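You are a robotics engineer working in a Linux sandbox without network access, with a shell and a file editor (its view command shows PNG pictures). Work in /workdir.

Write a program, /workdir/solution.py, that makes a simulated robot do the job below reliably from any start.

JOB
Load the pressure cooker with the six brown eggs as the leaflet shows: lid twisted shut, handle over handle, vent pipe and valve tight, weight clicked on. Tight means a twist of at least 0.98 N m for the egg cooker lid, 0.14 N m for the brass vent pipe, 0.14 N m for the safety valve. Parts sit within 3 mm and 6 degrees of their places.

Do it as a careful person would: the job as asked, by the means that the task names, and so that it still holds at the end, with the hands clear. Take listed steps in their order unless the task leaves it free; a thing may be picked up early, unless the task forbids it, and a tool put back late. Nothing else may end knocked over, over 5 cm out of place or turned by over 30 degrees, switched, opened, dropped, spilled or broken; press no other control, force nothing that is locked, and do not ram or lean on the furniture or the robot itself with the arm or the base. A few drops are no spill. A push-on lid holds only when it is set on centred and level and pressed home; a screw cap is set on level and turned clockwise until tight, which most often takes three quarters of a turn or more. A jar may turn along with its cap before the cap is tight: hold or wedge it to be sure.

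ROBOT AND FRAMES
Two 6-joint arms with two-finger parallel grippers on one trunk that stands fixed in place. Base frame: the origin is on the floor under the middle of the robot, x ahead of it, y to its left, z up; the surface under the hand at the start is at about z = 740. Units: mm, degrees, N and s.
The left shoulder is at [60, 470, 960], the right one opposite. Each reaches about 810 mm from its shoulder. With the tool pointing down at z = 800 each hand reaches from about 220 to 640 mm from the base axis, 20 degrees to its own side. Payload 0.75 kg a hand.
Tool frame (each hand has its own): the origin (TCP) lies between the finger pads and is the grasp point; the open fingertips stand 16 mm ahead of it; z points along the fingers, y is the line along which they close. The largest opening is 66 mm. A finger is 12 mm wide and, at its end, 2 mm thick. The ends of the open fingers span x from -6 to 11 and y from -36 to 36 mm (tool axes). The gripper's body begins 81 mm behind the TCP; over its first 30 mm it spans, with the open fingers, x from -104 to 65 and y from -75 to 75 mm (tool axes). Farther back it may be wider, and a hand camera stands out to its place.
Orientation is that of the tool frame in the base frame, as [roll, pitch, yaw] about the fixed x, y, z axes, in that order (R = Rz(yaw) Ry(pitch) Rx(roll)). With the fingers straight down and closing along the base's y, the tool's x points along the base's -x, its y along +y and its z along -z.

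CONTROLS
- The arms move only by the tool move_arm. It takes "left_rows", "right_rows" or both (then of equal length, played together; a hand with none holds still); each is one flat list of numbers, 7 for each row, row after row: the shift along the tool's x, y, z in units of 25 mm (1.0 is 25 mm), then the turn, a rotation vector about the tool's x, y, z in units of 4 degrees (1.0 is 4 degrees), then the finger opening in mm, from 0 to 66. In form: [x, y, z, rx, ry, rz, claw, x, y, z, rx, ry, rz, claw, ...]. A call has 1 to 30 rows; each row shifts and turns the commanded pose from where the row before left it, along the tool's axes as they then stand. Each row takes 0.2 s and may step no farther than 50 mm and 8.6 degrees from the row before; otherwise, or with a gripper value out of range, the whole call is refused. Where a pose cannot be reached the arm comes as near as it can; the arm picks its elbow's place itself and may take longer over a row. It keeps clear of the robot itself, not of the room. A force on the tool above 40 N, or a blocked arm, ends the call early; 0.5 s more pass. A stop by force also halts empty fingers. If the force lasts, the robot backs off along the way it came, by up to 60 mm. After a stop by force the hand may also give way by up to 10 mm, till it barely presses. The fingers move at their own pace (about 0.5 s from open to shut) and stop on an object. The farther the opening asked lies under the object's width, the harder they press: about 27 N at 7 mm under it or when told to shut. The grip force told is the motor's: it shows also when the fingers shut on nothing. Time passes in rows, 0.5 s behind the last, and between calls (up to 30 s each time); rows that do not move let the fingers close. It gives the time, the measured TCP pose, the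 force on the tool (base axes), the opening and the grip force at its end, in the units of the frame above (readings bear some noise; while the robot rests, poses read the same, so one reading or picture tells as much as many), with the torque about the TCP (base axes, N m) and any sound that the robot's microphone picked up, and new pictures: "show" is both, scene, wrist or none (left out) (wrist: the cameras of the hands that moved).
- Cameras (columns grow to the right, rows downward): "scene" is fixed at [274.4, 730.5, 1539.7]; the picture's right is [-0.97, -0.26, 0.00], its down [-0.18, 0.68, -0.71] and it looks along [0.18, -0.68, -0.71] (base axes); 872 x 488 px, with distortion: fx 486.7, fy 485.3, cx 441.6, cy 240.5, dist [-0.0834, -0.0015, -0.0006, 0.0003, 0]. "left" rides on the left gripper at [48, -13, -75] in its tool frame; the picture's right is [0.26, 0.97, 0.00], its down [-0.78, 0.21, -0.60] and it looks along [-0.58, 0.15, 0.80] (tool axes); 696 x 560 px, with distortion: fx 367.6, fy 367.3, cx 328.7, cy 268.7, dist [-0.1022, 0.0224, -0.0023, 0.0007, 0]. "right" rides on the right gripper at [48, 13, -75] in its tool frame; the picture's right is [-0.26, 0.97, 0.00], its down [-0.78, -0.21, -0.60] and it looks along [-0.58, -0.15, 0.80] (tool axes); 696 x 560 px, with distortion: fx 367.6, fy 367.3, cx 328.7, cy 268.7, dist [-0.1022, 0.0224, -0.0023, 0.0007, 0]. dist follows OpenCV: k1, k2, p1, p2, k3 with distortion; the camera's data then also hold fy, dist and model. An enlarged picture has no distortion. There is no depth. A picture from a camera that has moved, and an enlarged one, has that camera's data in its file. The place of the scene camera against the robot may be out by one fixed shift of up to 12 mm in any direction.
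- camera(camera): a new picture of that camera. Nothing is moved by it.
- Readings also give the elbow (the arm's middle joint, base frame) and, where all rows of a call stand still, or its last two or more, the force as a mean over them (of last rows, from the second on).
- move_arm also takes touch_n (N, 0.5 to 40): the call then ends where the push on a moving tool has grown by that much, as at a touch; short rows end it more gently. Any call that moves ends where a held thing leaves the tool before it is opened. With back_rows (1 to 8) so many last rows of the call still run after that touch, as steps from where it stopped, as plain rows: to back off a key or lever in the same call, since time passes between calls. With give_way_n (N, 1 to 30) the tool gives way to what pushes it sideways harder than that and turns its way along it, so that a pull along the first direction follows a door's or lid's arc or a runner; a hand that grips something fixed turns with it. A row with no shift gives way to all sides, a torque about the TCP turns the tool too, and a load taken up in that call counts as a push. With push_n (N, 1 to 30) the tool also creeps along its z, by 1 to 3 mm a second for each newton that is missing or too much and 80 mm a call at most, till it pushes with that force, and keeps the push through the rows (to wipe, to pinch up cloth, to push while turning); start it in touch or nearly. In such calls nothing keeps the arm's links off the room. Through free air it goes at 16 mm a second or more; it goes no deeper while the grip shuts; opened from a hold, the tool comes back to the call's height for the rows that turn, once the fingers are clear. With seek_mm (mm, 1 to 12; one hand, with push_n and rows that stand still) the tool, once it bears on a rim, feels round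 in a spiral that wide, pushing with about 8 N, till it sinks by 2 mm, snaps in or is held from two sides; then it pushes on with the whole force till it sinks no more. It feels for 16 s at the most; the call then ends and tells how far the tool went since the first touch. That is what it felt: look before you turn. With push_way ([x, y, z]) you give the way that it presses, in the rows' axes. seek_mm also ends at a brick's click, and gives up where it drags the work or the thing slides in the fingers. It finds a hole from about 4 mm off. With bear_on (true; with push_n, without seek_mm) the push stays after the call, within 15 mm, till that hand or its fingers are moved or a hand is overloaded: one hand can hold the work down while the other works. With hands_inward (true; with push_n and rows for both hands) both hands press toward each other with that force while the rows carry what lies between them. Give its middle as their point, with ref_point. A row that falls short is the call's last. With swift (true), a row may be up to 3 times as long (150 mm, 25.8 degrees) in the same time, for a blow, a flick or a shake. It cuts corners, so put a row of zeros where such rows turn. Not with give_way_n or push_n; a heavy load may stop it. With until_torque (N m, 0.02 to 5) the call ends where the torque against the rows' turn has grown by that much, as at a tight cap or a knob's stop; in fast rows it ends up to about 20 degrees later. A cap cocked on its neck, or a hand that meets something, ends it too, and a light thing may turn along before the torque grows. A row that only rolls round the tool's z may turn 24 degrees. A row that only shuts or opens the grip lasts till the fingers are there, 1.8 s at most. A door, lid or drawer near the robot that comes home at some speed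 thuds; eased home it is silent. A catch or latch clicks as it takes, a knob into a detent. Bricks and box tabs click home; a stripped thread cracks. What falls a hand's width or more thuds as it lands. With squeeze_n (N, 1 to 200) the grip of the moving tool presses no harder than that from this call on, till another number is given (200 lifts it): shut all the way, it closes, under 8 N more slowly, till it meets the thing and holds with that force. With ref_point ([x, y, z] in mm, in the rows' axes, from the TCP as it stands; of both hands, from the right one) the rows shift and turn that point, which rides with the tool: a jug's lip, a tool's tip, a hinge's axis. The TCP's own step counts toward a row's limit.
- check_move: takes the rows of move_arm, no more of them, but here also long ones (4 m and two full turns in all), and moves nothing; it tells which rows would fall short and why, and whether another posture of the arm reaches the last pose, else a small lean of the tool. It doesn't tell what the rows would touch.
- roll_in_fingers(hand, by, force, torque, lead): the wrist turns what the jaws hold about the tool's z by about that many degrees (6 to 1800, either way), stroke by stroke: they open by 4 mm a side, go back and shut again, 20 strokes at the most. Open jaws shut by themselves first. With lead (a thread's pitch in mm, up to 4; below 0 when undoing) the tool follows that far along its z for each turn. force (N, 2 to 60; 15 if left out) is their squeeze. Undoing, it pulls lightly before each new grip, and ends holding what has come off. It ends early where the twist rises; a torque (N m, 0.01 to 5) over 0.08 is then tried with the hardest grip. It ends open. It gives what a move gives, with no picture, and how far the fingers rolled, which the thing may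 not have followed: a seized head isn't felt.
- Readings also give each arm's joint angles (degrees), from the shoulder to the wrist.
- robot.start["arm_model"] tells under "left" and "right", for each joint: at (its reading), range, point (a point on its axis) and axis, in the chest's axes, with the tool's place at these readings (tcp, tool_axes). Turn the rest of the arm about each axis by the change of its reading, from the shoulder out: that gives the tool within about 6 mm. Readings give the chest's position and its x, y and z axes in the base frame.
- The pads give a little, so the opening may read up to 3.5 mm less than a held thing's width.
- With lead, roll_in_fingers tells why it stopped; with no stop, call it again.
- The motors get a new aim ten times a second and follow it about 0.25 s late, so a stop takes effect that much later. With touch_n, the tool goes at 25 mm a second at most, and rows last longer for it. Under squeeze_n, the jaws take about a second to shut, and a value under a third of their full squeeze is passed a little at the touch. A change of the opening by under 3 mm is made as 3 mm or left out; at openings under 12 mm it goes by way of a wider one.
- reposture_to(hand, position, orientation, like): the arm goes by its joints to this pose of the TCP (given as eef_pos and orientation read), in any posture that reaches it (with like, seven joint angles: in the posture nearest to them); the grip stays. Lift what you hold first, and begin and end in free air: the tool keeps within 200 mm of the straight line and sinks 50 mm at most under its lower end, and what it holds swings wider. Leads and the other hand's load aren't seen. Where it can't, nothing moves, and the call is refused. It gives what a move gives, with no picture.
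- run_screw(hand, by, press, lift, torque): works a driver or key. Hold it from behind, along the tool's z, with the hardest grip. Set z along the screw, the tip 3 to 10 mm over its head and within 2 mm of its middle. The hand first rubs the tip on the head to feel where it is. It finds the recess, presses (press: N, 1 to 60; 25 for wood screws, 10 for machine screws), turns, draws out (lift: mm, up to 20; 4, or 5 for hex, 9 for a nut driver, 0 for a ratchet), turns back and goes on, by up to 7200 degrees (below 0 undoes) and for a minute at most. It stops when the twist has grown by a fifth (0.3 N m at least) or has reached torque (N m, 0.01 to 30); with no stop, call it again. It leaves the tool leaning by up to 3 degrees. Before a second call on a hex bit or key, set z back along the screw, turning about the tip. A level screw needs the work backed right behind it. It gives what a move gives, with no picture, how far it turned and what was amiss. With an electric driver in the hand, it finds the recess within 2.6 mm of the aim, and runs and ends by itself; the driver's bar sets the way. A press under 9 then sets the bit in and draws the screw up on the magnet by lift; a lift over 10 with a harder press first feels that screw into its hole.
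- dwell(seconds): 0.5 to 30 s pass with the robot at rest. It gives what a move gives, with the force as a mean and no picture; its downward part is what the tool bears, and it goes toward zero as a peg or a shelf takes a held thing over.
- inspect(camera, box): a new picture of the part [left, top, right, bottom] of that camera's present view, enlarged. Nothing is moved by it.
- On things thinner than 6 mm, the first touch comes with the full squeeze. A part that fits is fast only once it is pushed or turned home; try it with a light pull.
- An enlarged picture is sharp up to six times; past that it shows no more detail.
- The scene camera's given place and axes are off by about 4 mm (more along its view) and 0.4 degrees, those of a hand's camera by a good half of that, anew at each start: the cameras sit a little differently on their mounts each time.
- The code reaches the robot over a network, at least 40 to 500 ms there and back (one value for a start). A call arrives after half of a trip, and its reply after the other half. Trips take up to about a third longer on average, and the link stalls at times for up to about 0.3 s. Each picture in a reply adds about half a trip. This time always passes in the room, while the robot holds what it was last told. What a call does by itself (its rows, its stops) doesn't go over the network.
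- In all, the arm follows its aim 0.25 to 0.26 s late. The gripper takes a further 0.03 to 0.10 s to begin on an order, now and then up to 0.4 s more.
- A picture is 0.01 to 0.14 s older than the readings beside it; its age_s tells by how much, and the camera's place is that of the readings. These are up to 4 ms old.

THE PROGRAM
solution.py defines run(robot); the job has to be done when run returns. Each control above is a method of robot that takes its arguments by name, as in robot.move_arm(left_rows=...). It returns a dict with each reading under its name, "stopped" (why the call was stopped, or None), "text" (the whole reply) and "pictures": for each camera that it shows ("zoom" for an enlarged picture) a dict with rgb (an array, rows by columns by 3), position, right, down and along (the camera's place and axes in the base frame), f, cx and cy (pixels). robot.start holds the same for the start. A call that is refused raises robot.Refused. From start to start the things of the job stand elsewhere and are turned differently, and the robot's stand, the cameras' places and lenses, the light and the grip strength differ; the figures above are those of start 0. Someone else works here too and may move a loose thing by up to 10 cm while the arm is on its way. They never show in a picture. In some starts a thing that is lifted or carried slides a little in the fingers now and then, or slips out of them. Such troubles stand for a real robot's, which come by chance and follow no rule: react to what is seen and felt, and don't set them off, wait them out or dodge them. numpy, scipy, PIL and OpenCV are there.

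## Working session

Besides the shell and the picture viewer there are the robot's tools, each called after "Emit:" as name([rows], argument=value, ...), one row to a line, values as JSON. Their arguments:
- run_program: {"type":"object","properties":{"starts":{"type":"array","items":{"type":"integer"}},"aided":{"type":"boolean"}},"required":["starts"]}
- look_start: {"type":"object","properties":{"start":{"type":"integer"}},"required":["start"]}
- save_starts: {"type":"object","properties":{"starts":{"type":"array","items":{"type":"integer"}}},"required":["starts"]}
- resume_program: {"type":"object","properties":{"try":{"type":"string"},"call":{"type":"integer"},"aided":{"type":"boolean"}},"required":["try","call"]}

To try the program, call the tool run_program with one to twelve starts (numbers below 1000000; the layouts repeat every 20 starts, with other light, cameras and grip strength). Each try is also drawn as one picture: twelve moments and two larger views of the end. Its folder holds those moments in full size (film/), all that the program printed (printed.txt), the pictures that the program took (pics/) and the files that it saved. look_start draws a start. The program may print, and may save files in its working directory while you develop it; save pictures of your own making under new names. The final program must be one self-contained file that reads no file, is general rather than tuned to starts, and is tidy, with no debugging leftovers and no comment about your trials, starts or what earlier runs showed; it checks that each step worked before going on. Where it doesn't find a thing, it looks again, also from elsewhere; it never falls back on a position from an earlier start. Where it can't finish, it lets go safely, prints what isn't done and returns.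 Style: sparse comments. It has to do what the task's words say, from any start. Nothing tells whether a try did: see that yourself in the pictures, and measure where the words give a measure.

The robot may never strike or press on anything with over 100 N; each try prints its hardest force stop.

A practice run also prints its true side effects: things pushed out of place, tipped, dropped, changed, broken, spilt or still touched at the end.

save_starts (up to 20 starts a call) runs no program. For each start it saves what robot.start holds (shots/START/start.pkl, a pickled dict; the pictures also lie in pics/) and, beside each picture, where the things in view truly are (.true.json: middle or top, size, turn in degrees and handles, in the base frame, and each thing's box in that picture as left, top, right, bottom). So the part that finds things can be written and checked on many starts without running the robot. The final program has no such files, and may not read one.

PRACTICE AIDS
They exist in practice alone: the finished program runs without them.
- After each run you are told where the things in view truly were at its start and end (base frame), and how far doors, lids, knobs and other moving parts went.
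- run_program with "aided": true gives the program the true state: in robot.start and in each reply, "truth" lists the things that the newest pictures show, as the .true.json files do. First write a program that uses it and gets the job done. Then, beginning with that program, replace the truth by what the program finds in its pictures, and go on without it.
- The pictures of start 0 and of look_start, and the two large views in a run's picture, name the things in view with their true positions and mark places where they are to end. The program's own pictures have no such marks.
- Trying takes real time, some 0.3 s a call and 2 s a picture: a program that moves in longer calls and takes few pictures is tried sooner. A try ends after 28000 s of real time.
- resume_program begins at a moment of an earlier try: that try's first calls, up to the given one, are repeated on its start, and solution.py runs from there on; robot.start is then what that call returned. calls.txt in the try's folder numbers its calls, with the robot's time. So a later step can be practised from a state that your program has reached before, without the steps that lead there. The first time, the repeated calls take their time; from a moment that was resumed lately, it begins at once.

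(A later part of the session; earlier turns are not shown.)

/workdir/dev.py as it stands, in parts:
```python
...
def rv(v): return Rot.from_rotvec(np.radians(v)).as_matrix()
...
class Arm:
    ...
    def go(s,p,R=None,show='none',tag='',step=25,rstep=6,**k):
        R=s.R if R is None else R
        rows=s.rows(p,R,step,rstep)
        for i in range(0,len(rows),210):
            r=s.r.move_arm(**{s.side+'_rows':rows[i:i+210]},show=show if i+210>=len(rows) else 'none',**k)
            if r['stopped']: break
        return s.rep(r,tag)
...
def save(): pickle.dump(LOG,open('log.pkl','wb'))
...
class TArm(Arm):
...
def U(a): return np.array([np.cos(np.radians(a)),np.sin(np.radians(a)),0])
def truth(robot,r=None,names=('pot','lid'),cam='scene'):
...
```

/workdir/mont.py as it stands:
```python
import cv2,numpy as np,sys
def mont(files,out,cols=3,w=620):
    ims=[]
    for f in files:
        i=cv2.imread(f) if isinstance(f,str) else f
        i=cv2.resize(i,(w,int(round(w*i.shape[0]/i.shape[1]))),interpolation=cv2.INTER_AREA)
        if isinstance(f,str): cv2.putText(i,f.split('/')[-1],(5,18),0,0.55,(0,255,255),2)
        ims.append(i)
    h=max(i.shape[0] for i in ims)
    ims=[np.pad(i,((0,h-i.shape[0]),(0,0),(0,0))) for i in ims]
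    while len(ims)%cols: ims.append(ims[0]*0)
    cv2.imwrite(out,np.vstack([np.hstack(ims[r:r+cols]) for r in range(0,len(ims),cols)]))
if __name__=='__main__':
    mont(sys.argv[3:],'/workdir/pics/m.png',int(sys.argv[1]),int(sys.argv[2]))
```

```bash
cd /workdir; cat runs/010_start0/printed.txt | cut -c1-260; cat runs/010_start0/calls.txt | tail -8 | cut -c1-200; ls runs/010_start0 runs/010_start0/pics
```

```text
 left 3.2 cmd [403.2 304.4 924.3] err [ 1.4 -2.7  2.2] [-1.1 -0.2 -0.1] F [0.4, -1.8, 2.4] [-0.02, 0.11, 0.11] gap 66.1 0.1 None []
      true [401.8 297.4 932.3] [ 0.005 -0.019 -1.   ] []
 right 6.1 cmd [ 441.3 -104.3  920.5] err [-3.1 -0.7 -1.2] [-0.3  0.3 -0.2] F [-7.8, -8.3, -1.2] [-0.07, 0.07, -0.07] gap 66.1 0.1 None []
      true [ 438.7 -107.4  918.4] [-0.006 -0.005 -1.   ] []
 right 7.5 cmd [ 441.2 -104.3  836.7] err [1.9 3.8 5.6] [ 0.5 -0.4 -0.2] F [1.3, 1.3, 2.7] [-0.07, 0.04, -0.08] gap 66.1 0.1 None []
      true [ 443.1 -103.1  840.9] [ 0.005  0.006 -1.   ] []
 right 8.4 cmd [ 439.7 -107.9  831.7] err [1.3 2.9 1.7] [ 0.2 -0.1 -0.2] F [2.4, 3.6, 1.8] [-0.08, 0.06, -0.1] gap 66.1 0.0 None []
      true [ 441.2 -107.5  832.1] [ 0.002  0.003 -1.   ] []
grip right 9.8 cmd [ 439.7 -107.9  831.7] err [ 0.6  2.6 -0.2] [ 0.2  0.  -0.2] F [0.4, 2.2, 1.0] [0.19, -0.03, -0.04] gap 29.6 27.1 None []
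      true [ 440.8 -107.9  830.7] [ 0.002  0.003 -1.   ] []
 right 13.7 cmd [320.6 -85.  836.5] err [10.3 -4.  -4.9] [-0.5 -0.1 -1.3] F [8.7, 6.8, -2.0] [0.2, -0.06, -0.24] gap 29.6 27.0 None []
      true [331.4 -90.7 830.8] [ 0.    -0.009 -1.   ] []
 left 15.5 cmd [498.2 235.6 852. ] err [-1.3  2.6 -0.9] [-0.7  0.7 -0.1] F [-7.8, 5.5, 0.1] [0.03, -0.08, -0.14] gap 66.1 0.1 None []
      true [496.2 234.8 858.8] [-0.011 -0.013 -1.   ] []
 left 16.8 cmd [497.  235.3 798.8] err [ 1.1 -2.7  2.5] [-1.   0.   0.1] F [0.2, -1.0, 1.7] [-0.01, 0.08, 0.01] gap 66.1 0.0 None []
      true [498.7 230.1 809.5] [ 0.001 -0.016 -1.   ] []
 left 17.6 cmd [495.7 237.9 796.4] err [ 1.  -4.5  1.8] [-0.9  0.1  0.1] F [1.9, -0.6, 2.8] [0.04, 0.11, 0.04] gap 66.1 0.1 None []
      true [497.4 230.8 806.7] [ 0.001 -0.016 -1.   ] []
grip left 19.1 cmd [495.7 237.9 796.4] err [ 0.8 -4.4  1.5] [-1.   0.1  0.1] F [-0.5, -0.6, 4.0] [-0.12, -0.14, 0.01] gap 27.7 27.1 None []
      true [496.8 231.1 806.3] [-0.001 -0.015 -1.   ] []
lift left 22.7 cmd [495.7 237.9 946.4] err [ -4.3  -2.5 -19.3] [0.6 2.6 0.2] F [0.8, -0.9, -7.3] [-0.02, 0.0, 0.09] gap 27.7 27.3 None []
      true [489.5 232.1 935.1] [-0.048 -0.    -0.999] []
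 right 26.9 cmd [320.4  51.2 836.9] err [ 6.5 -4.5 -5.1] [-1.   0.2 -0.6] F [-7.3, -18.1, -0.6] [0.36, 0.17, -0.04] gap 29.6 27.2 None []
      true [328.   43.8 830.5] [-0.003 -0.017 -1.   ] []
grip right 28.2 cmd [320.4  51.2 836.9] err [ 2.  -1.5 -4.7] [-0.9  0.1 -0.1] F [-5.9, -12.1, 0.0] [-0.02, 0.09, 0.06] gap 65.7 0.0 None []
      true [324.1  46.5 831. ] [-0.001 -0.016 -1.   ] []
 right 29.4 cmd [320.4  51.2 906.9] err [  0.9  -4.1 -21.7] [-2.   0.6 -0.2] F [1.1, 1.2, -4.1] [0.11, 0.03, 0.02] gap 65.7 0.0 None []
      true [322.6  43.6 884.3] [-0.011 -0.036 -0.999] []
   TRUTH lid [544.5 271.7 912. ] 214.0 tilt 2 [878.0, 945.0] {}
   TRUTH pot [434.7 129.5 802. ] 219.0 tilt 0 [752.0, 852.0] {}
 right 30.9 cmd [274.1   2.6 890.5] err [  5.   -3.1 -12.2] [-1.3  0.  -0.3] F [6.3, 11.4, -1.8] [-0.01, -0.02, 0.13] gap 65.7 0.0 None []
      true [280.2  -2.7 877.5] [-0.002 -0.023 -1.   ] []
 right 32.2 cmd [274.1   2.6 838.6] err [5.7 0.1 3.8] [ 0.1 -0.5 -0.3] F [1.1, 1.8, 2.0] [-0.11, 0.01, 0.09] gap 65.7 0.0 None []
      true [2.817e+02 6.000e-01 8.415e+02] [ 0.01   0.003 -1.   ] []
 right 33.0 cmd [267.8   2.5 835.1] err [ 4.8 -1.2 -0. ] [-0.2 -0.4 -0.3] F [1.0, 3.8, 1.4] [-0.07, 0.02, 0.09] gap 65.7 0.0 None []
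      true [ 2.741e+02 -7.000e-01  8.342e+02] [ 0.007 -0.004 -1.   ] []
grip right 34.3 cmd [267.8   2.5 835.1] err [ 4.3 -1.5 -1.6] [-0.2 -0.4 -0.4] F [0.6, -1.1, 0.0] [0.24, -0.14, 0.08] gap 29.6 26.9 None []
      true [273.   -0.9 832.8] [ 0.007 -0.004 -1.   ] []
   TRUTH lid [544.5 271.7 913. ] 214.0 tilt 2 [880.0, 946.0] {}
   TRUTH pot [434.7 129.5 802. ] 219.0 tilt 0 [752.0, 852.0] {}
 left 37.5 cmd [446.6  67.3 915.9] err [-1.4  1.3 -3.3] [ 0.   0.8 -0.4] F [-10.4, 12.2, -4.4] [-0.2, -0.06, -0.13] gap 27.7 26.7 None []
      true [443.8  66.5 921.7] [-0.013 -0.    -1.   ] []
 left 38.4 cmd [447.7  66.1 919.2] err [-1.3  1.2 -2.7] [ 0.   0.7 -0.2] F [-10.4, 12.4, -6.0] [-0.19, -0.06, -0.14] gap 27.7 26.8 None []
      true [445.3  65.5 925.7] [-0.01 -0.   -1.  ] []
   TRUTH lid [431.8 132.8 899. ] 279.0 tilt 1 [867.0, 931.0] {}
   TRUTH pot [434.7 129.5 802. ] 219.0 tilt 0 [752.0, 852.0] {}
 left 39.5 cmd [450.5  62.8 919.2] err [-1.5  1.5 -3. ] [ 0.   0.7 -0.2] F [-10.8, 13.1, -5.2] [-0.19, -0.04, -0.05] gap 27.7 26.8 None []
      true [448.2  62.5 925.7] [-0.01 -0.   -1.  ] []
   TRUTH lid [434.8 129.8 899. ] 279.0 tilt 1 [867.0, 931.0] {}
   TRUTH pot [434.7 129.5 802. ] 219.0 tilt 0 [752.0, 852.0] {}
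 left 40.6 cmd [450.3  62.6 919.2] err [-1.1  1.4 -3.1] [ 0.   0.7 -0.2] F [-11.5, 12.8, -5.9] [-0.21, -0.02, -0.07] gap 27.7 27.0 None []
      true [448.3  62.3 924.8] [-0.012  0.001 -1.   ] []
   TRUTH lid [434.8 129.8 899. ] 279.0 tilt 1 [867.0, 930.0] {}
   TRUTH pot [434.7 129.5 802. ] 219.0 tilt 0 [752.0, 852.0] {}
down left 41.9 cmd [450.3  62.6 915.2] err [ 0.1  0.5 -1.4] [-0.1  0.5 -0.2] F [-5.2, 7.1, -1.6] [-0.1, 0.05, -0.09] gap 27.7 26.9 None []
      true [449.2  61.4 922.8] [-0.009 -0.002 -1.   ] []
   TRUTH lid [435.8 127.8 896. ] 279.0 tilt 1 [866.0, 927.0] {}
   TRUTH pot [434.7 129.5 802. ] 219.0 tilt 0 [752.0, 852.0] {}
down left 43.1 cmd [450.3  62.6 911.2] err [ 1.1 -0.7 -0.1] [-0.4  0.3 -0.2] F [3.1, -2.6, -0.7] [-0.12, 0.08, -0.1] gap 27.7 26.9 None []
      true [450.5  60.1 920.7] [-0.003 -0.008 -1.   ] []
   TRUTH lid [436.8 127.8 893. ] 279.0 tilt 1 [863.0, 923.0] {}
   TRUTH pot [434.7 129.5 802. ] 219.0 tilt 0 [752.0, 852.0] {}
down left 44.3 cmd [450.3  62.6 907.2] err [ 0.4  0.1 -3.3] [-0.2  0.4 -0.3] F [1.8, -1.6, -1.9] [-0.12, 0.03, -0.13] gap 27.7 27.1 None []
      true [449.8  60.8 912.9] [-0.007 -0.004 -1.   ] []
   TRUTH lid [436.8 127.8 886. ] 279.0 tilt 1 [856.0, 917.0] {}
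   TRUTH pot [434.7 129.5 802. ] 219.0 tilt 0 [752.0, 852.0] {}
down left 45.4 cmd [450.3  62.6 903.2] err [ 0.6 -0.4 -0.7] [-0.3  0.3 -0.3] F [1.5, -2.3, -0.7] [-0.07, 0.06, -0.1] gap 27.7 27.2 None []
      true [450.1  60.5 911.3] [-0.006 -0.006 -1.   ] []
   TRUTH lid [436.8 127.8 885. ] 279.0 tilt 1 [855.0, 915.0] {}
   TRUTH pot [434.7 129.5 802. ] 219.0 tilt 0 [752.0, 852.0] {}
down left 46.5 cmd [450.3  62.6 899.2] err [ 0.7 -0.4 -0. ] [-0.4  0.3 -0.2] F [1.6, -2.6, -0.8] [-0.07, 0.05, -0.13] gap 27.7 27.0 None []
      true [450.1  60.5 908.6] [-0.004 -0.007 -1.   ] []
   TRUTH lid [436.8 127.8 882. ] 279.0 tilt 1 [852.0, 911.0] {}
   TRUTH pot [434.7 129.5 802. ] 219.0 tilt 0 [752.0, 852.0] {}
down left 47.6 cmd [450.3  62.6 895.2] err [ 0.7 -0.7  0.5] [-0.5  0.2 -0.2] F [2.1, -1.4, 0.0] [-0.05, 0.08, -0.07] gap 27.7 26.9 None []
      true [450.3  60.3 905. ] [-0.003 -0.008 -1.   ] []
   TRUTH lid [436.8 126.8 878. ] 279.0 tilt 1 [849.0, 908.0] {}
   TRUTH pot [434.7 129.5 802. ] 219.0 tilt 0 [752.0, 852.0] {}
down left 48.7 cmd [450.3  62.6 891.2] err [ 0.7 -0.5  1.7] [-0.4  0.3 -0.2] F [0.7, -0.5, 1.1] [0.05, 0.2, -0.08] gap 27.7 27.2 None []
      true [449.5  59.7 902.4] [-0.003 -0.008 -1.   ] []
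   TRUTH lid [436.8 127.8 875. ] 279.0 tilt 1 [846.0, 905.0] {}
   TRUTH pot [434.7 129.5 802. ] 219.0 tilt 0 [752.0, 852.0] {}
down left 49.8 cmd [450.3  62.6 887.2] err [-0.2  0.4  1.3] [-0.2  0.4 -0.1] F [1.2, -0.2, 0.3] [0.08, 0.16, -0.06] gap 27.7 27.2 None []
      true [448.7  60.6 897.7] [-0.007 -0.004 -1.   ] []
   TRUTH lid [435.8 127.8 871. ] 279.0 tilt 1 [840.0, 902.0] {}
   TRUTH pot [434.7 129.5 802. ] 219.0 tilt 0 [752.0, 852.0] {}
down left 50.9 cmd [450.3  62.6 883.2] err [0.2 0.1 4. ] [-0.3  0.3  0. ] F [-0.4, 1.3, 4.9] [-0.09, 0.2, -0.01] gap 27.7 26.9 None []
      true [449.   60.2 895.6] [-0.006 -0.006 -1.   ] []
   TRUTH lid [434.8 127.6 870. ] 280.0 tilt 1 [839.0, 901.0] {}
   TRUTH pot [434.7 128.5 802. ] 219.0 tilt 0 [752.0, 852.0] {}
 left 52.0 cmd [450.3  62.6 883.2] err [0.3 0.  4. ] [-0.4  0.3  0. ] F [-1.9, 1.5, 5.7] [-0.1, 0.21, 0.0] gap 27.7 27.5 None []
      true [449.   60.2 895.6] [-0.006 -0.006 -1.   ] []
41 48.7 s move_arm
42 48.8 s camera
43 49.8 s move_arm
44 49.9 s camera
45 50.9 s move_arm
46 51.1 s camera
47 52.0 s move_arm
48 52.3 s camera
runs/010_start0:
calls.txt
film
film.png
log.pkl
pics
printed.txt
solution.py

runs/010_start0/pics:
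000_left.json
000_left.png
000_right.json
000_right.png
000_scene.json
000_scene.png
019_scene.json
019_scene.png
024_scene.json
024_scene.png
027_scene.json
027_scene.png
029_scene.json
029_scene.png
031_scene.json
031_scene.png
032_right.json
032_right.png
034_scene.json
034_scene.png
036_scene.json
036_scene.png
038_scene.json
038_scene.png
040_scene.json
040_scene.png
042_scene.json
042_scene.png
044_scene.json
044_scene.png
046_scene.json
046_scene.png
048_scene.json
048_scene.png
050_scene.json
050_scene.png
051_left.json
051_left.png
051_scene.json
051_scene.png
052_right.json
052_right.png
```

```bash
cd /workdir; cat > solution.py <<'E'
import sys; sys.path.insert(0,'/workdir')
from dev import *
Z=np.array([0,0,1.])
def run(robot):
    L=TArm(robot,'left'); R=TArm(robot,'right')
    L.p=np.array([450.3,62.6,883.2]); 
    t=truth(robot); c,a=t['pot']; c[2]=0
    cc=L.p+65*U(100)
    for i in range(10):
        M=rv([0,0,-5])
        L.go(cc+M@(L.p-cc),M@L.R,tag='tw',rstep=2.5); truth(robot)
    L.go(L.p,show='both'); robot.camera(camera='right')
    save()
E
```

```text
(no output)
```

Emit:
resume_program(try="010_start0", call=47, aided=true)

```text
start 0: the program ran to its end; ended at 67 s after 23 calls; force stops 0; side effects: pc pot is still touched; pc lid is still touched; picture: runs/011_start0/film.png
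truly, at the start (base frame, mm): egg rack middle [570.0, -275.0, 797.0], turned -90.0 degrees; brown egg middle [433.0, -270.0, 785.0], turned -90.0 degrees; brown egg middle [433.0, -335.0, 785.0], turned -90.0 degrees; brown egg middle [433.0, -400.0, 785.0], turned -90.0 degrees; brown egg middle [371.0, -270.0, 785.0], turned -90.0 degrees; brown egg middle [371.0, -335.0, 785.0], turned -90.0 degrees; brown egg middle [371.0, -400.0, 785.0], turned -90.0 degrees; egg cooker lid middle [502.0, 237.0, 779.0], turned -55.0 degrees; brass vent pipe middle [380.0, 370.0, 777.0], turned -90.0 degrees; safety valve middle [380.0, 305.0, 768.0], turned -90.0 degrees; whistle weight middle [380.0, 240.0, 770.0], turned -90.0 degrees; egg cooker pot middle [508.0, -51.0, 802.0], turned -50.0 degrees; cooker parts board middle [500.0, -20.0, 754.0], turned -90.0 degrees
truly, at the end (base frame, mm): egg rack middle [570.0, -275.0, 797.0], turned -90.0 degrees; brown egg middle [433.0, -400.0, 785.0], turned -90.0 degrees; brown egg middle [371.0, -400.0, 785.0], turned -90.0 degrees; egg cooker lid middle [406.0, 78.0, 869.0], turned -17.0 degrees; brass vent pipe middle [380.0, 370.0, 777.0], turned -90.0 degrees; safety valve middle [380.0, 305.0, 768.0], turned -90.0 degrees; whistle weight middle [380.0, 240.0, 770.0], turned -90.0 degrees; egg cooker pot middle [385.0, 103.0, 802.0], turned -51.0 degrees; cooker parts board middle [500.0, -20.0, 754.0], turned -90.0 degrees
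UTH pot [435.7 128.5 802. ] 219.0 tilt 0 [752.0, 852.0] {}
tw left 57.4 cmd [427.7  62.6 883.2] err [5.5 0.1 2.7] [-0.3 -0.3  2.6] F [5.9, -7.4, 4.0] [-0.21, 0.06, 0.9] gap 28.1 27.7 None []
      true [431.8  61.1 894.1] [ 0.014 -0.021 -1.   ] []
   TRUTH lid [435.1 128.3 869. ] 265.0 tilt 0 [842.0, 896.0] {}
   TRUTH pot [435.7 128.5 802. ] 219.0 tilt 0 [752.0, 852.0] {}
tw left 58.7 cmd [422.2  63.8 883.2] err [ 6.9 -0.1  2.2] [-0.5 -0.4  2.4] F [8.6, -10.6, 5.6] [0.02, 0.46, 0.8] gap 28.5 27.3 None []
      true [427.7  61.8 893.9] [ 0.019 -0.032 -0.999] []
   TRUTH lid [435.1 127.9 869. ] 262.0 tilt 0 [842.0, 896.0] {}
   TRUTH pot [435.7 128.5 802. ] 219.0 tilt 0 [752.0, 852.0] {}
tw left 60.2 cmd [416.8  65.5 883.2] err [ 7.8 -0.6  2.1] [-0.9 -0.6  2.5] F [10.7, -11.5, 3.3] [-0.17, 0.22, 0.73] gap 28.9 27.5 None []
      true [423.1  62.5 894.1] [ 0.029 -0.043 -0.999] []
   TRUTH lid [435.2 128.2 869. ] 258.0 tilt 0 [842.0, 896.0] {}
   TRUTH pot [434.7 128.5 802. ] 219.0 tilt 0 [752.0, 852.0] {}
tw left 61.5 cmd [411.5  67.7 883.2] err [ 7.1 -1.3  1.8] [-0.9 -0.7  2.3] F [11.8, -13.3, 3.2] [0.17, 0.48, 0.61] gap 28.9 27.0 None []
      true [416.8  64.  893.8] [ 0.032 -0.047 -0.998] []
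   TRUTH lid [434.1 127.9 869. ] 253.0 tilt 0 [842.0, 896.0] {}
   TRUTH pot [434.7 128.5 802. ] 219.0 tilt 0 [752.0, 852.0] {}
tw left 62.8 cmd [406.5  70.3 883.2] err [ 9.1 -2.   1.4] [-1.2 -0.8  2.8] F [12.9, -14.7, 3.7] [0.04, 0.52, 0.93] gap 30.0 27.1 None []
      true [414.1  66.6 892.6] [ 0.036 -0.055 -0.998] []
   TRUTH lid [431.1 128.9 869. ] 253.0 tilt 0 [842.0, 896.0] {}
   TRUTH pot [432.2 128.9 802. ] 218.0 tilt 0 [752.0, 852.0] {}
tw left 64.1 cmd [401.7  73.4 883.2] err [10.4 -1.7  1.2] [-0.9 -0.7  3.1] F [12.2, -13.3, 2.0] [-0.05, 0.53, 1.11] gap 31.5 27.0 None []
      true [410.1  69.7 892.4] [ 0.036 -0.055 -0.998] []
   TRUTH lid [427.1 130.9 869. ] 253.0 tilt 0 [842.0, 896.0] {}
   TRUTH pot [427.7 131.5 802. ] 219.0 tilt 0 [752.0, 852.0] {}
tw left 65.4 cmd [397.2  76.8 883.2] err [11.2 -1.5  1.1] [-1.1 -0.8  3.8] F [14.1, -14.7, 2.1] [0.14, 0.61, 1.41] gap 33.8 26.8 None []
      true [407.1  73.5 892.5] [ 0.04  -0.063 -0.997] []
   TRUTH lid [423.1 133.9 869. ] 253.0 tilt 0 [842.0, 896.0] {}
   TRUTH pot [422.7 133.5 802. ] 219.0 tilt 0 [752.0, 852.0] {}
 left 66.5 cmd [397.2  76.8 883.2] err [11.1 -1.5  1.1] [-1.1 -0.8  3.6] F [12.4, -14.5, 2.4] [0.08, 0.56, 1.37] gap 33.8 26.7 None []
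      true [406.9  73.7 892.9] [ 0.04  -0.063 -0.997] []
```

```bash
cd /workdir; cat runs/011_start0/printed.txt | cut -c1-230; ls runs/011_start0 runs/011_start0/pics
```

```text
   TRUTH lid [434.8 127.6 870. ] 280.0 tilt 1 [839.0, 900.0] {}
   TRUTH pot [434.7 128.5 802. ] 219.0 tilt 0 [752.0, 852.0] {}
tw left 53.5 cmd [444.7  61.9 883.2] err [2.2 1.  3.4] [-0.   0.1  1.8] F [6.9, -7.4, 7.7] [0.1, 0.38, 0.54] gap 27.7 27.6 None []
      true [445.6  60.5 896. ] [-0.004 -0.009 -1.   ] []
   TRUTH lid [434.9 128.1 870. ] 277.0 tilt 0 [842.0, 897.0] {}
   TRUTH pot [434.7 128.5 802. ] 219.0 tilt 0 [752.0, 852.0] {}
tw left 54.8 cmd [439.   61.6 883.2] err [3.  0.8 3. ] [-0.3 -0.2  2. ] F [7.6, -8.2, 7.7] [0.07, 0.44, 0.62] gap 27.7 27.0 None []
      true [440.9  60.2 895.8] [ 0.006 -0.018 -1.   ] []
   TRUTH lid [434.9 128.4 869. ] 273.0 tilt 0 [842.0, 896.0] {}
   TRUTH pot [434.7 128.5 802. ] 219.0 tilt 0 [752.0, 852.0] {}
tw left 56.0 cmd [433.3  61.9 883.2] err [4.5 0.6 2.8] [-0.4 -0.2  2.2] F [7.5, -8.3, 7.7] [0.05, 0.45, 0.78] gap 28.1 26.5 None []
      true [436.4  60.8 894.4] [ 0.009 -0.021 -1.   ] []
   TRUTH lid [435.  128.5 869. ] 269.0 tilt 0 [842.0, 896.0] {}
   TRUTH pot [435.7 128.5 802. ] 219.0 tilt 0 [752.0, 852.0] {}
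tw left 57.4 cmd [427.7  62.6 883.2] err [5.5 0.1 2.7] [-0.3 -0.3  2.6] F [5.9, -7.4, 4.0] [-0.21, 0.06, 0.9] gap 28.1 27.7 None []
      true [431.8  61.1 894.1] [ 0.014 -0.021 -1.   ] []
   TRUTH lid [435.1 128.3 869. ] 265.0 tilt 0 [842.0, 896.0] {}
   TRUTH pot [435.7 128.5 802. ] 219.0 tilt 0 [752.0, 852.0] {}
tw left 58.7 cmd [422.2  63.8 883.2] err [ 6.9 -0.1  2.2] [-0.5 -0.4  2.4] F [8.6, -10.6, 5.6] [0.02, 0.46, 0.8] gap 28.5 27.3 None []
      true [427.7  61.8 893.9] [ 0.019 -0.032 -0.999] []
   TRUTH lid [435.1 127.9 869. ] 262.0 tilt 0 [842.0, 896.0] {}
   TRUTH pot [435.7 128.5 802. ] 219.0 tilt 0 [752.0, 852.0] {}
tw left 60.2 cmd [416.8  65.5 883.2] err [ 7.8 -0.6  2.1] [-0.9 -0.6  2.5] F [10.7, -11.5, 3.3] [-0.17, 0.22, 0.73] gap 28.9 27.5 None []
      true [423.1  62.5 894.1] [ 0.029 -0.043 -0.999] []
   TRUTH lid [435.2 128.2 869. ] 258.0 tilt 0 [842.0, 896.0] {}
   TRUTH pot [434.7 128.5 802. ] 219.0 tilt 0 [752.0, 852.0] {}
tw left 61.5 cmd [411.5  67.7 883.2] err [ 7.1 -1.3  1.8] [-0.9 -0.7  2.3] F [11.8, -13.3, 3.2] [0.17, 0.48, 0.61] gap 28.9 27.0 None []
      true [416.8  64.  893.8] [ 0.032 -0.047 -0.998] []
   TRUTH lid [434.1 127.9 869. ] 253.0 tilt 0 [842.0, 896.0] {}
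   TRUTH pot [434.7 128.5 802. ] 219.0 tilt 0 [752.0, 852.0] {}
tw left 62.8 cmd [406.5  70.3 883.2] err [ 9.1 -2.   1.4] [-1.2 -0.8  2.8] F [12.9, -14.7, 3.7] [0.04, 0.52, 0.93] gap 30.0 27.1 None []
      true [414.1  66.6 892.6] [ 0.036 -0.055 -0.998] []
   TRUTH lid [431.1 128.9 869. ] 253.0 tilt 0 [842.0, 896.0] {}
   TRUTH pot [432.2 128.9 802. ] 218.0 tilt 0 [752.0, 852.0] {}
tw left 64.1 cmd [401.7  73.4 883.2] err [10.4 -1.7  1.2] [-0.9 -0.7  3.1] F [12.2, -13.3, 2.0] [-0.05, 0.53, 1.11] gap 31.5 27.0 None []
      true [410.1  69.7 892.4] [ 0.036 -0.055 -0.998] []
   TRUTH lid [427.1 130.9 869. ] 253.0 tilt 0 [842.0, 896.0] {}
   TRUTH pot [427.7 131.5 802. ] 219.0 tilt 0 [752.0, 852.0] {}
tw left 65.4 cmd [397.2  76.8 883.2] err [11.2 -1.5  1.1] [-1.1 -0.8  3.8] F [14.1, -14.7, 2.1] [0.14, 0.61, 1.41] gap 33.8 26.8 None []
      true [407.1  73.5 892.5] [ 0.04  -0.063 -0.997] []
   TRUTH lid [423.1 133.9 869. ] 253.0 tilt 0 [842.0, 896.0] {}
   TRUTH pot [422.7 133.5 802. ] 219.0 tilt 0 [752.0, 852.0] {}
 left 66.5 cmd [397.2  76.8 883.2] err [11.1 -1.5  1.1] [-1.1 -0.8  3.6] F [12.4, -14.5, 2.4] [0.08, 0.56, 1.37] gap 33.8 26.7 None []
      true [406.9  73.7 892.9] [ 0.04  -0.063 -0.997] []
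runs/011_start0:
calls.txt
film
film.png
log.pkl
pics
printed.txt
solution.py

runs/011_start0/pics:
056_left.json
056_left.png
056_scene.json
056_scene.png
057_scene.json
057_scene.png
059_scene.json
059_scene.png
061_scene.json
061_scene.png
063_scene.json
063_scene.png
065_scene.json
065_scene.png
067_scene.json
067_scene.png
069_scene.json
069_scene.png
071_scene.json
071_scene.png
073_scene.json
073_scene.png
075_scene.json
075_scene.png
077_scene.json
077_scene.png
078_left.json
078_left.png
078_scene.json
078_scene.png
079_right.json
079_right.png
```

View /workdir/runs/011_start0/film.png

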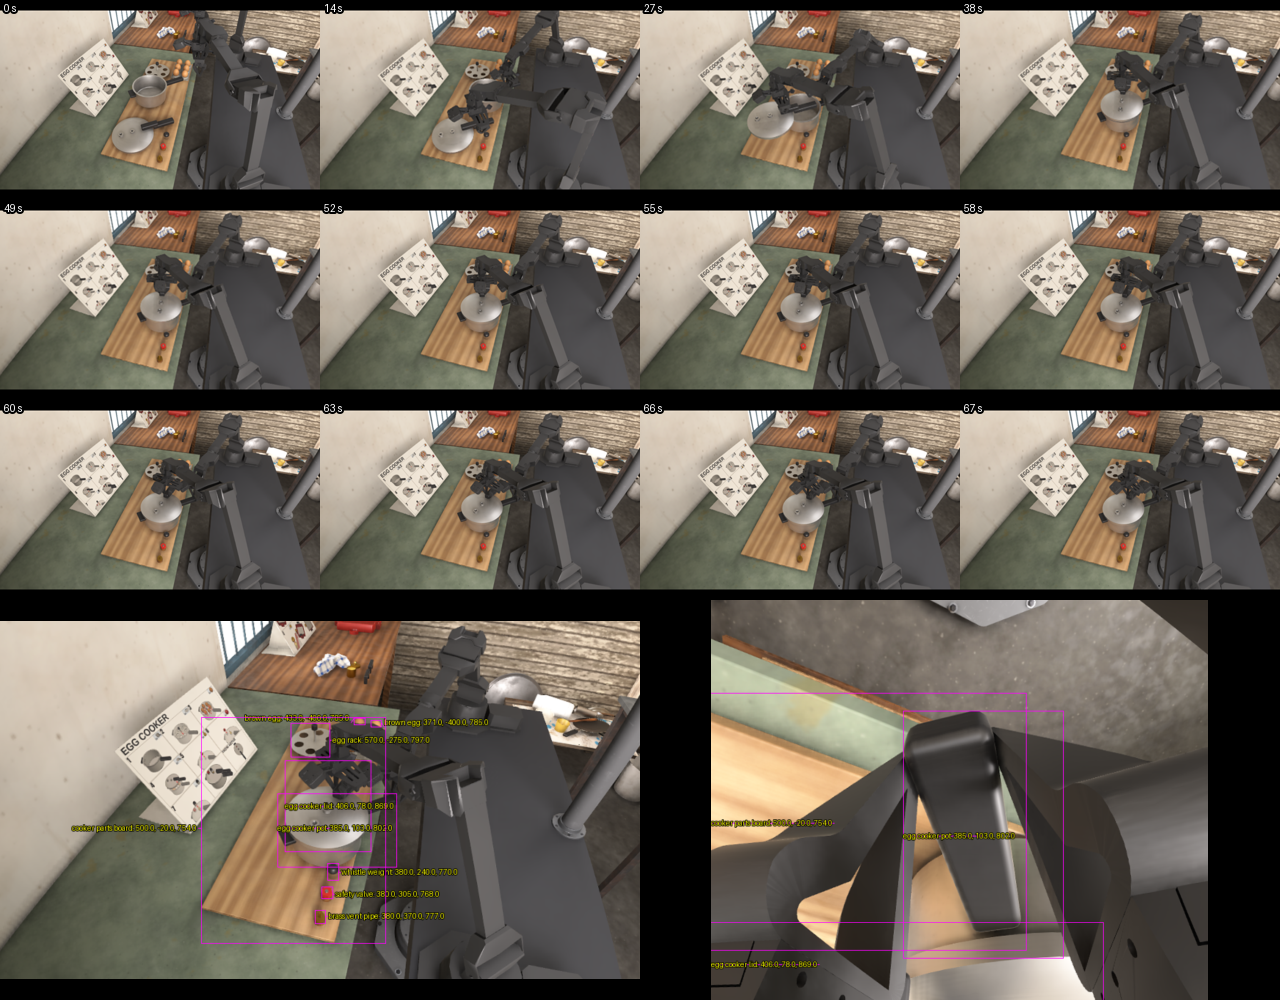

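```bash
cd /workdir; ls pics; ls runs; ls runs/00[1-4]*/pics | head -80
```

```text
leaf.png
m.png
ov0.png
ov1.png
002_start1
003_start0
004_start0
005_start0
006_start2
007_start0
008_start0
009_start0
010_start0
011_start0
runs/002_start1/pics:
000_left.json
000_left.png
000_right.json
000_right.png
000_scene.json
000_scene.png

runs/003_start0/pics:
000_left.json
000_left.png
000_right.json
000_right.png
000_scene.json
000_scene.png
001_zoom.json
001_zoom.png
002_zoom.json
002_zoom.png
003_zoom.json
003_zoom.png
004_zoom.json
004_zoom.png
005_zoom.json
005_zoom.png
006_zoom.json
006_zoom.png
007_zoom.json
007_zoom.png

runs/004_start0/pics:
000_left.json
000_left.png
000_right.json
000_right.png
000_scene.json
000_scene.png
001_zoom.json
001_zoom.png
002_zoom.json
002_zoom.png
003_zoom.json
003_zoom.png
004_zoom.json
004_zoom.png
005_zoom.json
005_zoom.png
006_zoom.json
006_zoom.png
007_zoom.json
007_zoom.png
008_zoom.json
008_zoom.png
009_zoom.json
009_zoom.png
010_zoom.json
010_zoom.png
```

View /workdir/pics/leaf.png

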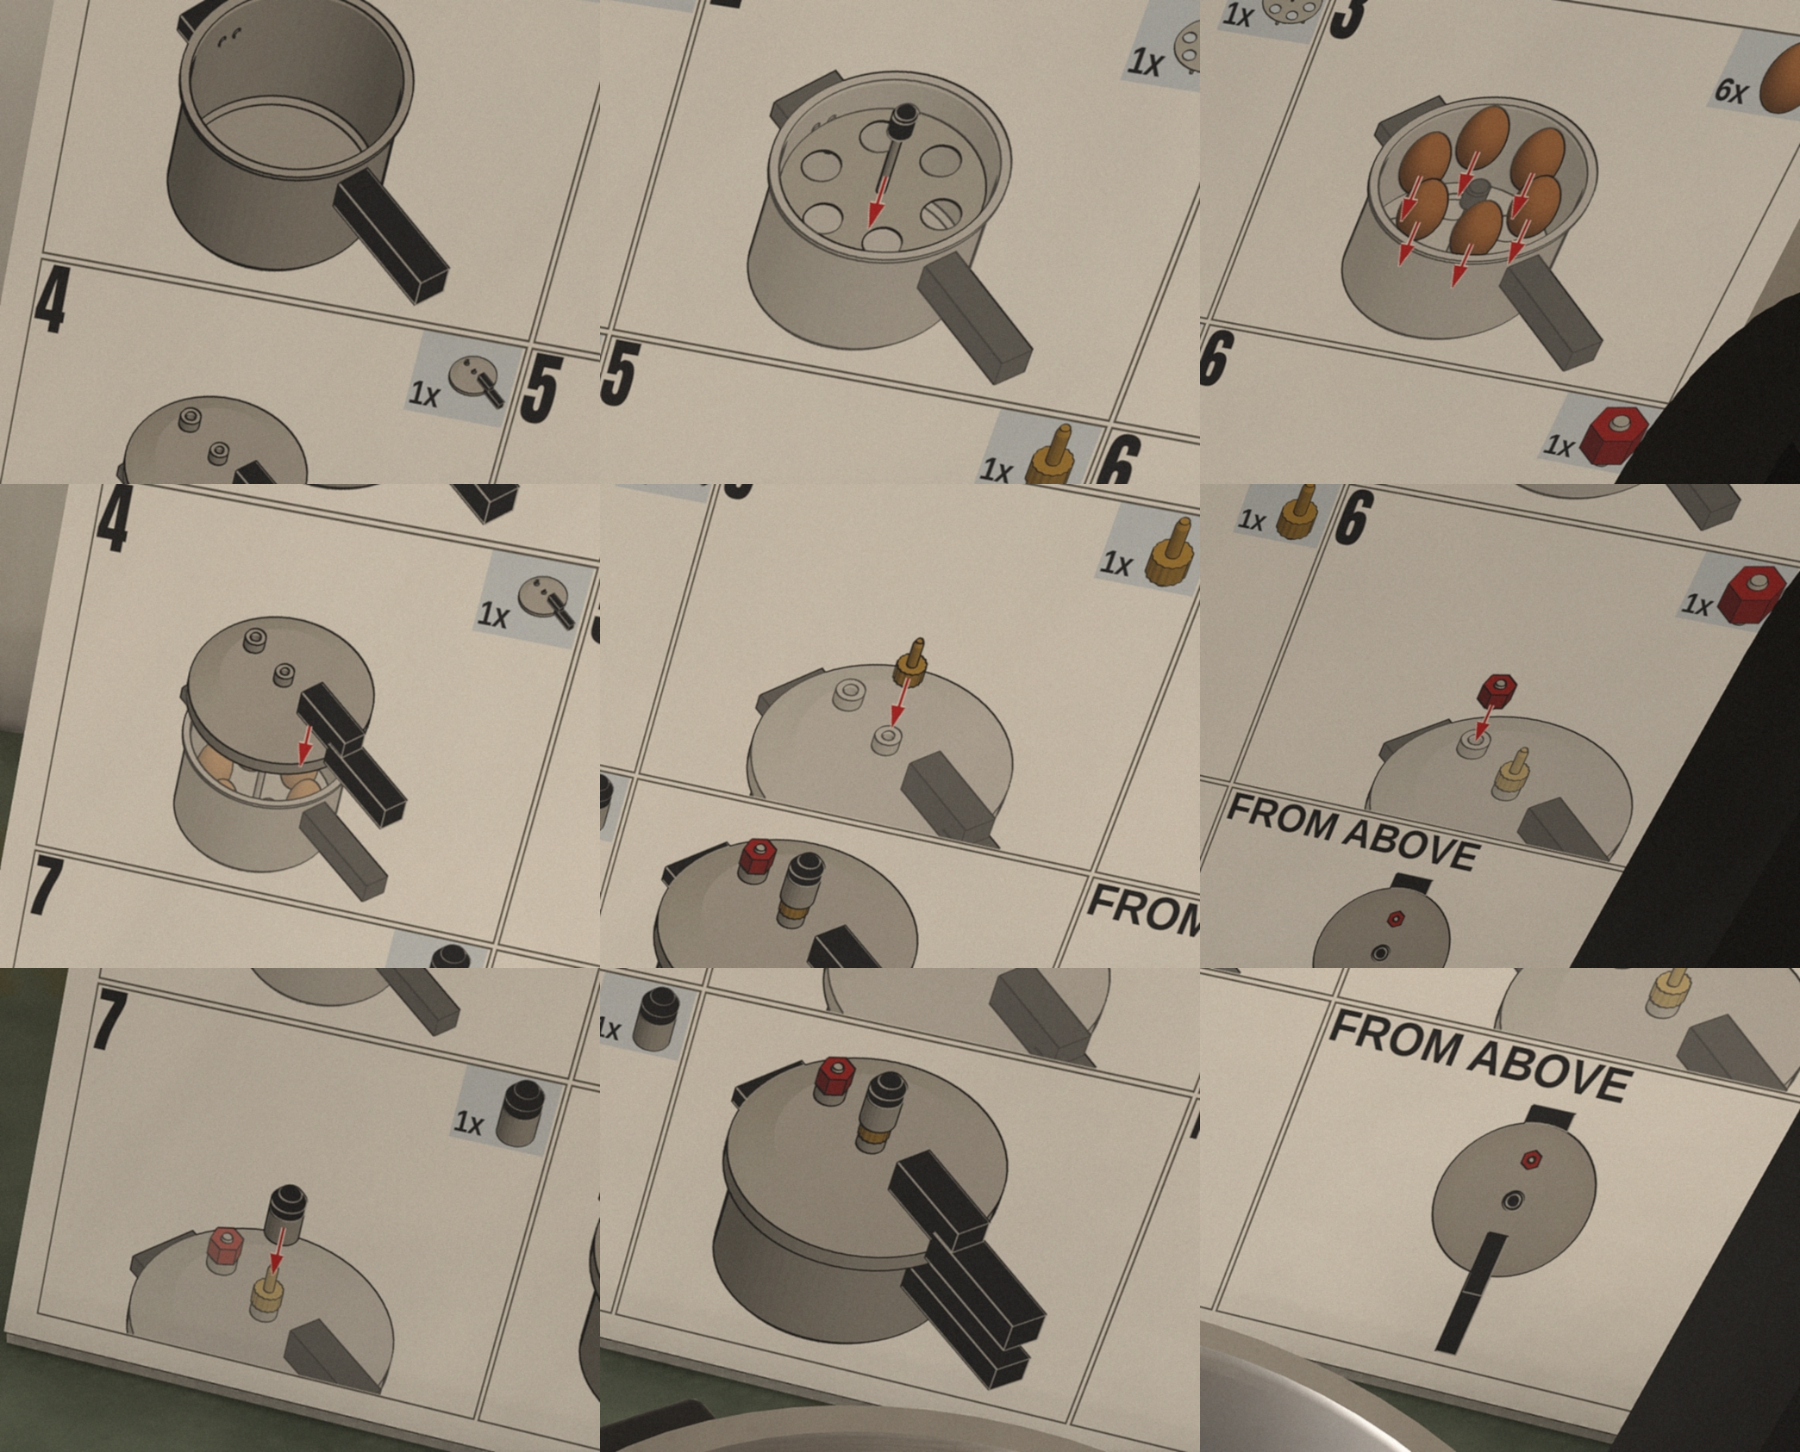

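```bash
cd /workdir; python3 mont.py 2 700 runs/011_start0/pics/056_left.png runs/011_start0/pics/078_left.png runs/011_start0/pics/056_scene.png runs/011_start0/pics/078_scene.png
```

```text
(no output)
```

View /workdir/pics/m.png

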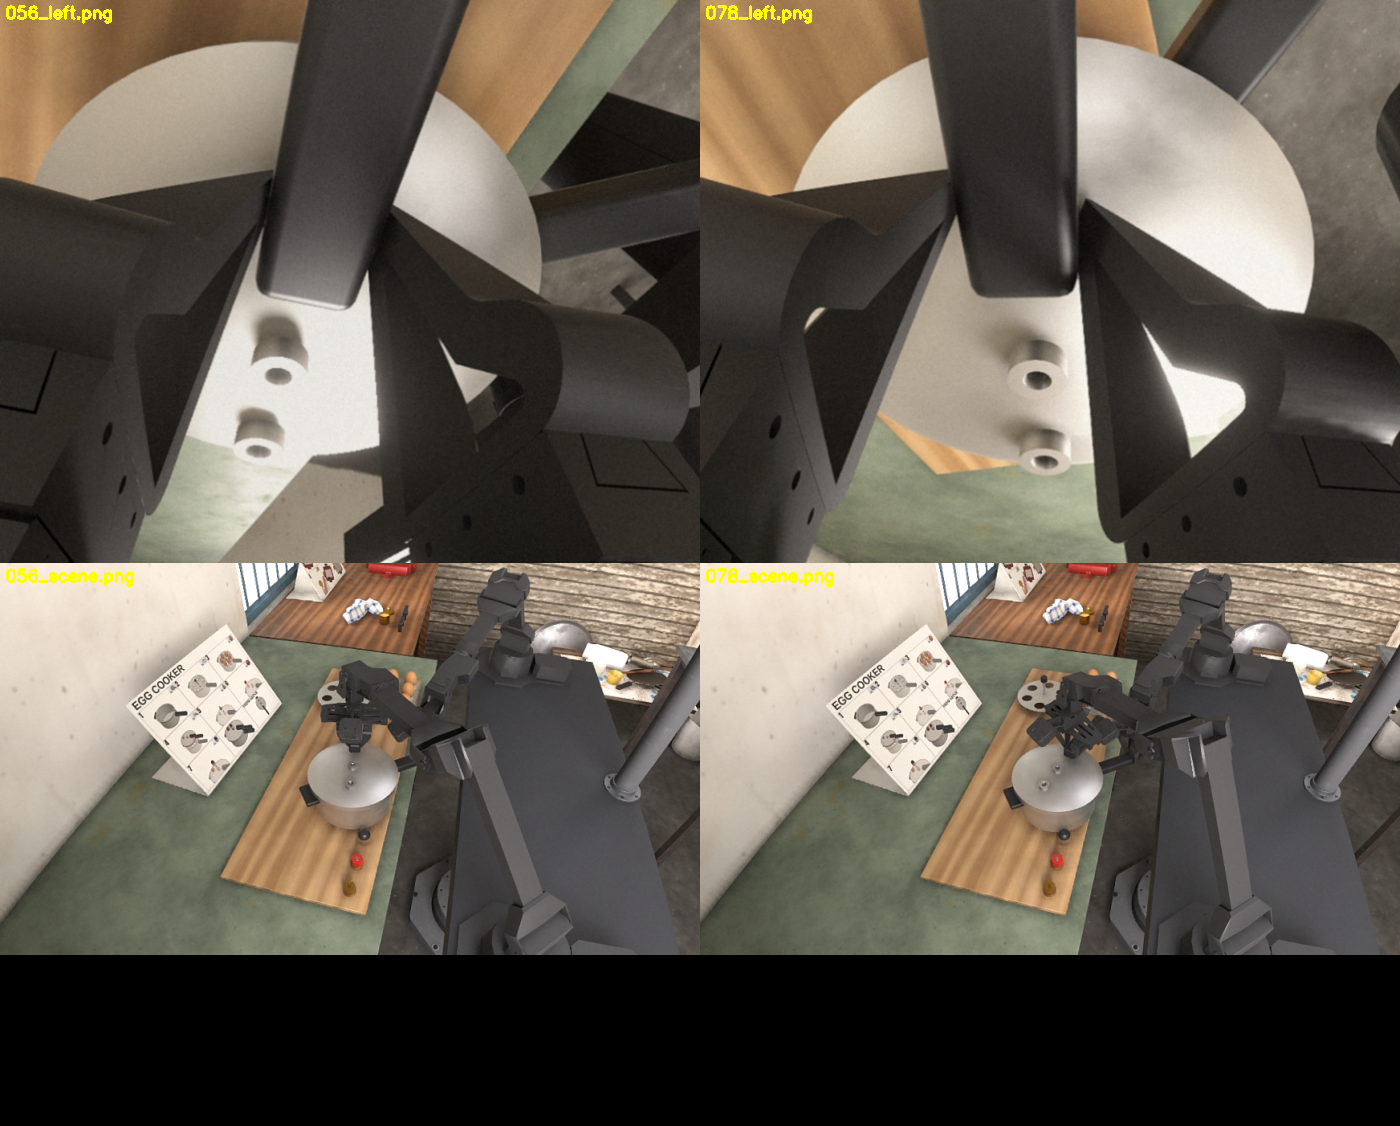

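```bash
cd /workdir; sed -n 20,34p runs/010_start0/calls.txt; cat > solution.py <<'E'
import sys; sys.path.insert(0,'/workdir')
from dev import *
Z=np.array([0,0,1.])
def run(robot):
    L=TArm(robot,'left'); R=TArm(robot,'right')
    L.p=np.array([450.3,62.6,915.2]); 
    t=truth(robot); c,a=t['pot']; c[2]=0
    cc=L.p+65*U(100)
    M=rv([0,0,-15]); L.go(cc+M@(L.p-cc),M@L.R,tag='tw',rstep=2.5)
    for i in range(2):
        t=truth(robot); d=t['pot'][0]-t['lid'][0]; d[2]=0
        L.go(L.p+d-8*Z); cc+=d
    truth(robot)
    L.go(L.p-16*Z,step=4); truth(robot)
    for i in range(12):
        M=rv([0,0,-3.3]); cc[2]=L.p[2]
        L.go(cc+M@(L.p-cc),M@L.R,tag='tw',rstep=2.5); truth(robot)
    L.go(L.p,show='both'); robot.camera(camera='right')
    save()
E
```

```text
20 34.4 s camera
21 37.5 s move_arm
22 38.4 s move_arm
23 38.6 s camera
24 39.5 s move_arm
25 39.6 s camera
26 40.6 s move_arm
27 40.7 s camera
28 41.0 s camera
29 41.9 s move_arm
30 42.0 s camera
31 43.1 s move_arm
32 43.2 s camera
33 44.3 s move_arm
34 44.5 s camera
```

Emit:
resume_program(try="010_start0", call=29, aided=true)

```text
start 0: the program ran to its end; ended at 65 s after 35 calls; force stops 0; side effects: pc pot is still touched; pc lid is still touched; picture: runs/012_start0/film.png
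truly, at the start (base frame, mm): egg rack middle [570.0, -275.0, 797.0], turned -90.0 degrees; brown egg middle [433.0, -270.0, 785.0], turned -90.0 degrees; brown egg middle [433.0, -335.0, 785.0], turned -90.0 degrees; brown egg middle [433.0, -400.0, 785.0], turned -90.0 degrees; brown egg middle [371.0, -270.0, 785.0], turned -90.0 degrees; brown egg middle [371.0, -335.0, 785.0], turned -90.0 degrees; brown egg middle [371.0, -400.0, 785.0], turned -90.0 degrees; egg cooker lid middle [502.0, 237.0, 779.0], turned -55.0 degrees; brass vent pipe middle [380.0, 370.0, 777.0], turned -90.0 degrees; safety valve middle [380.0, 305.0, 768.0], turned -90.0 degrees; whistle weight middle [380.0, 240.0, 770.0], turned -90.0 degrees; egg cooker pot middle [508.0, -51.0, 802.0], turned -50.0 degrees; cooker parts board middle [500.0, -20.0, 754.0], turned -90.0 degrees
truly, at the end (base frame, mm): egg rack middle [570.0, -275.0, 797.0], turned -90.0 degrees; brown egg middle [433.0, -400.0, 785.0], turned -90.0 degrees; brown egg middle [371.0, -400.0, 785.0], turned -90.0 degrees; egg cooker lid middle [400.0, 80.0, 869.0], turned -29.0 degrees; brass vent pipe middle [380.0, 370.0, 777.0], turned -90.0 degrees; safety valve middle [380.0, 305.0, 768.0], turned -90.0 degrees; whistle weight middle [380.0, 240.0, 770.0], turned -90.0 degrees; egg cooker pot middle [390.0, 101.0, 802.0], turned -52.0 degrees; cooker parts board middle [500.0, -20.0, 754.0], turned -90.0 degrees
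  TRUTH pot [435.7 127.5 802. ] 219.0 tilt 0 [752.0, 852.0] {}
tw left 55.7 cmd [410.9  66.1 883.2] err [6.4 0.2 2.5] [-0.8 -0.5  2.6] F [9.1, -10.3, 4.9] [0.1, 0.71, 0.75] gap 28.1 27.2 None []
      true [415.8  64.1 894.8] [ 0.028 -0.041 -0.999] []
   TRUTH lid [435.  127.3 869. ] 251.0 tilt 0 [842.0, 896.0] {}
   TRUTH pot [435.7 127.5 802. ] 219.0 tilt 0 [752.0, 852.0] {}
tw left 57.0 cmd [407.6  67.8 883.2] err [ 6.5 -0.3  2.4] [-0.9 -0.3  2.8] F [8.0, -8.6, 4.0] [-0.2, 0.26, 0.9] gap 28.5 26.8 None []
      true [412.6  65.4 894.5] [ 0.027 -0.044 -0.999] []
   TRUTH lid [435.9 127.2 869. ] 248.0 tilt 0 [842.0, 896.0] {}
   TRUTH pot [435.2 126.9 802. ] 218.0 tilt 0 [752.0, 852.0] {}
tw left 58.3 cmd [404.3  69.6 883.2] err [ 7.3 -1.   2.2] [-1.  -0.7  2.8] F [8.3, -8.1, 3.2] [-0.27, 0.22, 0.86] gap 28.9 26.9 None []
      true [410.6  66.8 894.2] [ 0.034 -0.05  -0.998] []
   TRUTH lid [435.8 127.4 869. ] 246.0 tilt 0 [842.0, 896.0] {}
   TRUTH pot [435.2 126.9 802. ] 218.0 tilt 0 [752.0, 852.0] {}
tw left 59.6 cmd [401.2  71.7 883.2] err [ 7.1 -1.4  1.8] [-0.8 -0.5  2.7] F [8.0, -9.3, 4.2] [-0.18, 0.2, 0.82] gap 28.9 27.5 None []
      true [406.5  68.1 893.4] [ 0.031 -0.05  -0.998] []
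   TRUTH lid [434.6 127.1 869. ] 243.0 tilt 0 [842.0, 896.0] {}
   TRUTH pot [435.2 126.9 802. ] 218.0 tilt 0 [752.0, 852.0] {}
tw left 60.9 cmd [398.2  73.9 883.2] err [ 7.  -1.9  1.8] [-1.1 -0.5  2.3] F [11.0, -12.7, 3.9] [0.21, 0.45, 0.75] gap 29.3 27.4 None []
      true [404.1  70.5 893.2] [ 0.036 -0.057 -0.998] []
   TRUTH lid [434.2 127.7 869. ] 240.0 tilt 0 [842.0, 896.0] {}
   TRUTH pot [434.2 127.9 802. ] 218.0 tilt 0 [752.0, 852.0] {}
tw left 62.2 cmd [395.3  76.3 883.2] err [ 7.  -2.   1.6] [-1.2 -0.6  2.7] F [10.7, -14.3, 2.6] [0.01, 0.39, 0.98] gap 30.0 27.2 None []
      true [400.9  72.2 893.2] [ 0.039 -0.064 -0.997] []
   TRUTH lid [431.2 128.7 869. ] 240.0 tilt 0 [842.0, 896.0] {}
   TRUTH pot [431.2 128.9 802. ] 218.0 tilt 0 [752.0, 852.0] {}
tw left 63.7 cmd [392.6  78.8 883.2] err [ 7.4 -2.   1.3] [-1.3 -0.7  3. ] F [10.3, -12.7, 1.3] [-0.09, 0.42, 1.02] gap 31.2 27.0 None []
      true [398.5  74.5 892.8] [ 0.04  -0.067 -0.997] []
   TRUTH lid [428.4 131.2 869. ] 241.0 tilt 0 [842.0, 896.0] {}
   TRUTH pot [428.2 130.9 802. ] 218.0 tilt 0 [752.0, 852.0] {}
 left 64.8 cmd [392.6  78.8 883.2] err [ 7.3 -2.   1.4] [-1.3 -0.7  2.9] F [10.7, -12.5, 1.0] [-0.11, 0.34, 1.02] gap 31.2 27.0 None []
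      true [398.2  74.9 892.2] [ 0.039 -0.066 -0.997] []
```

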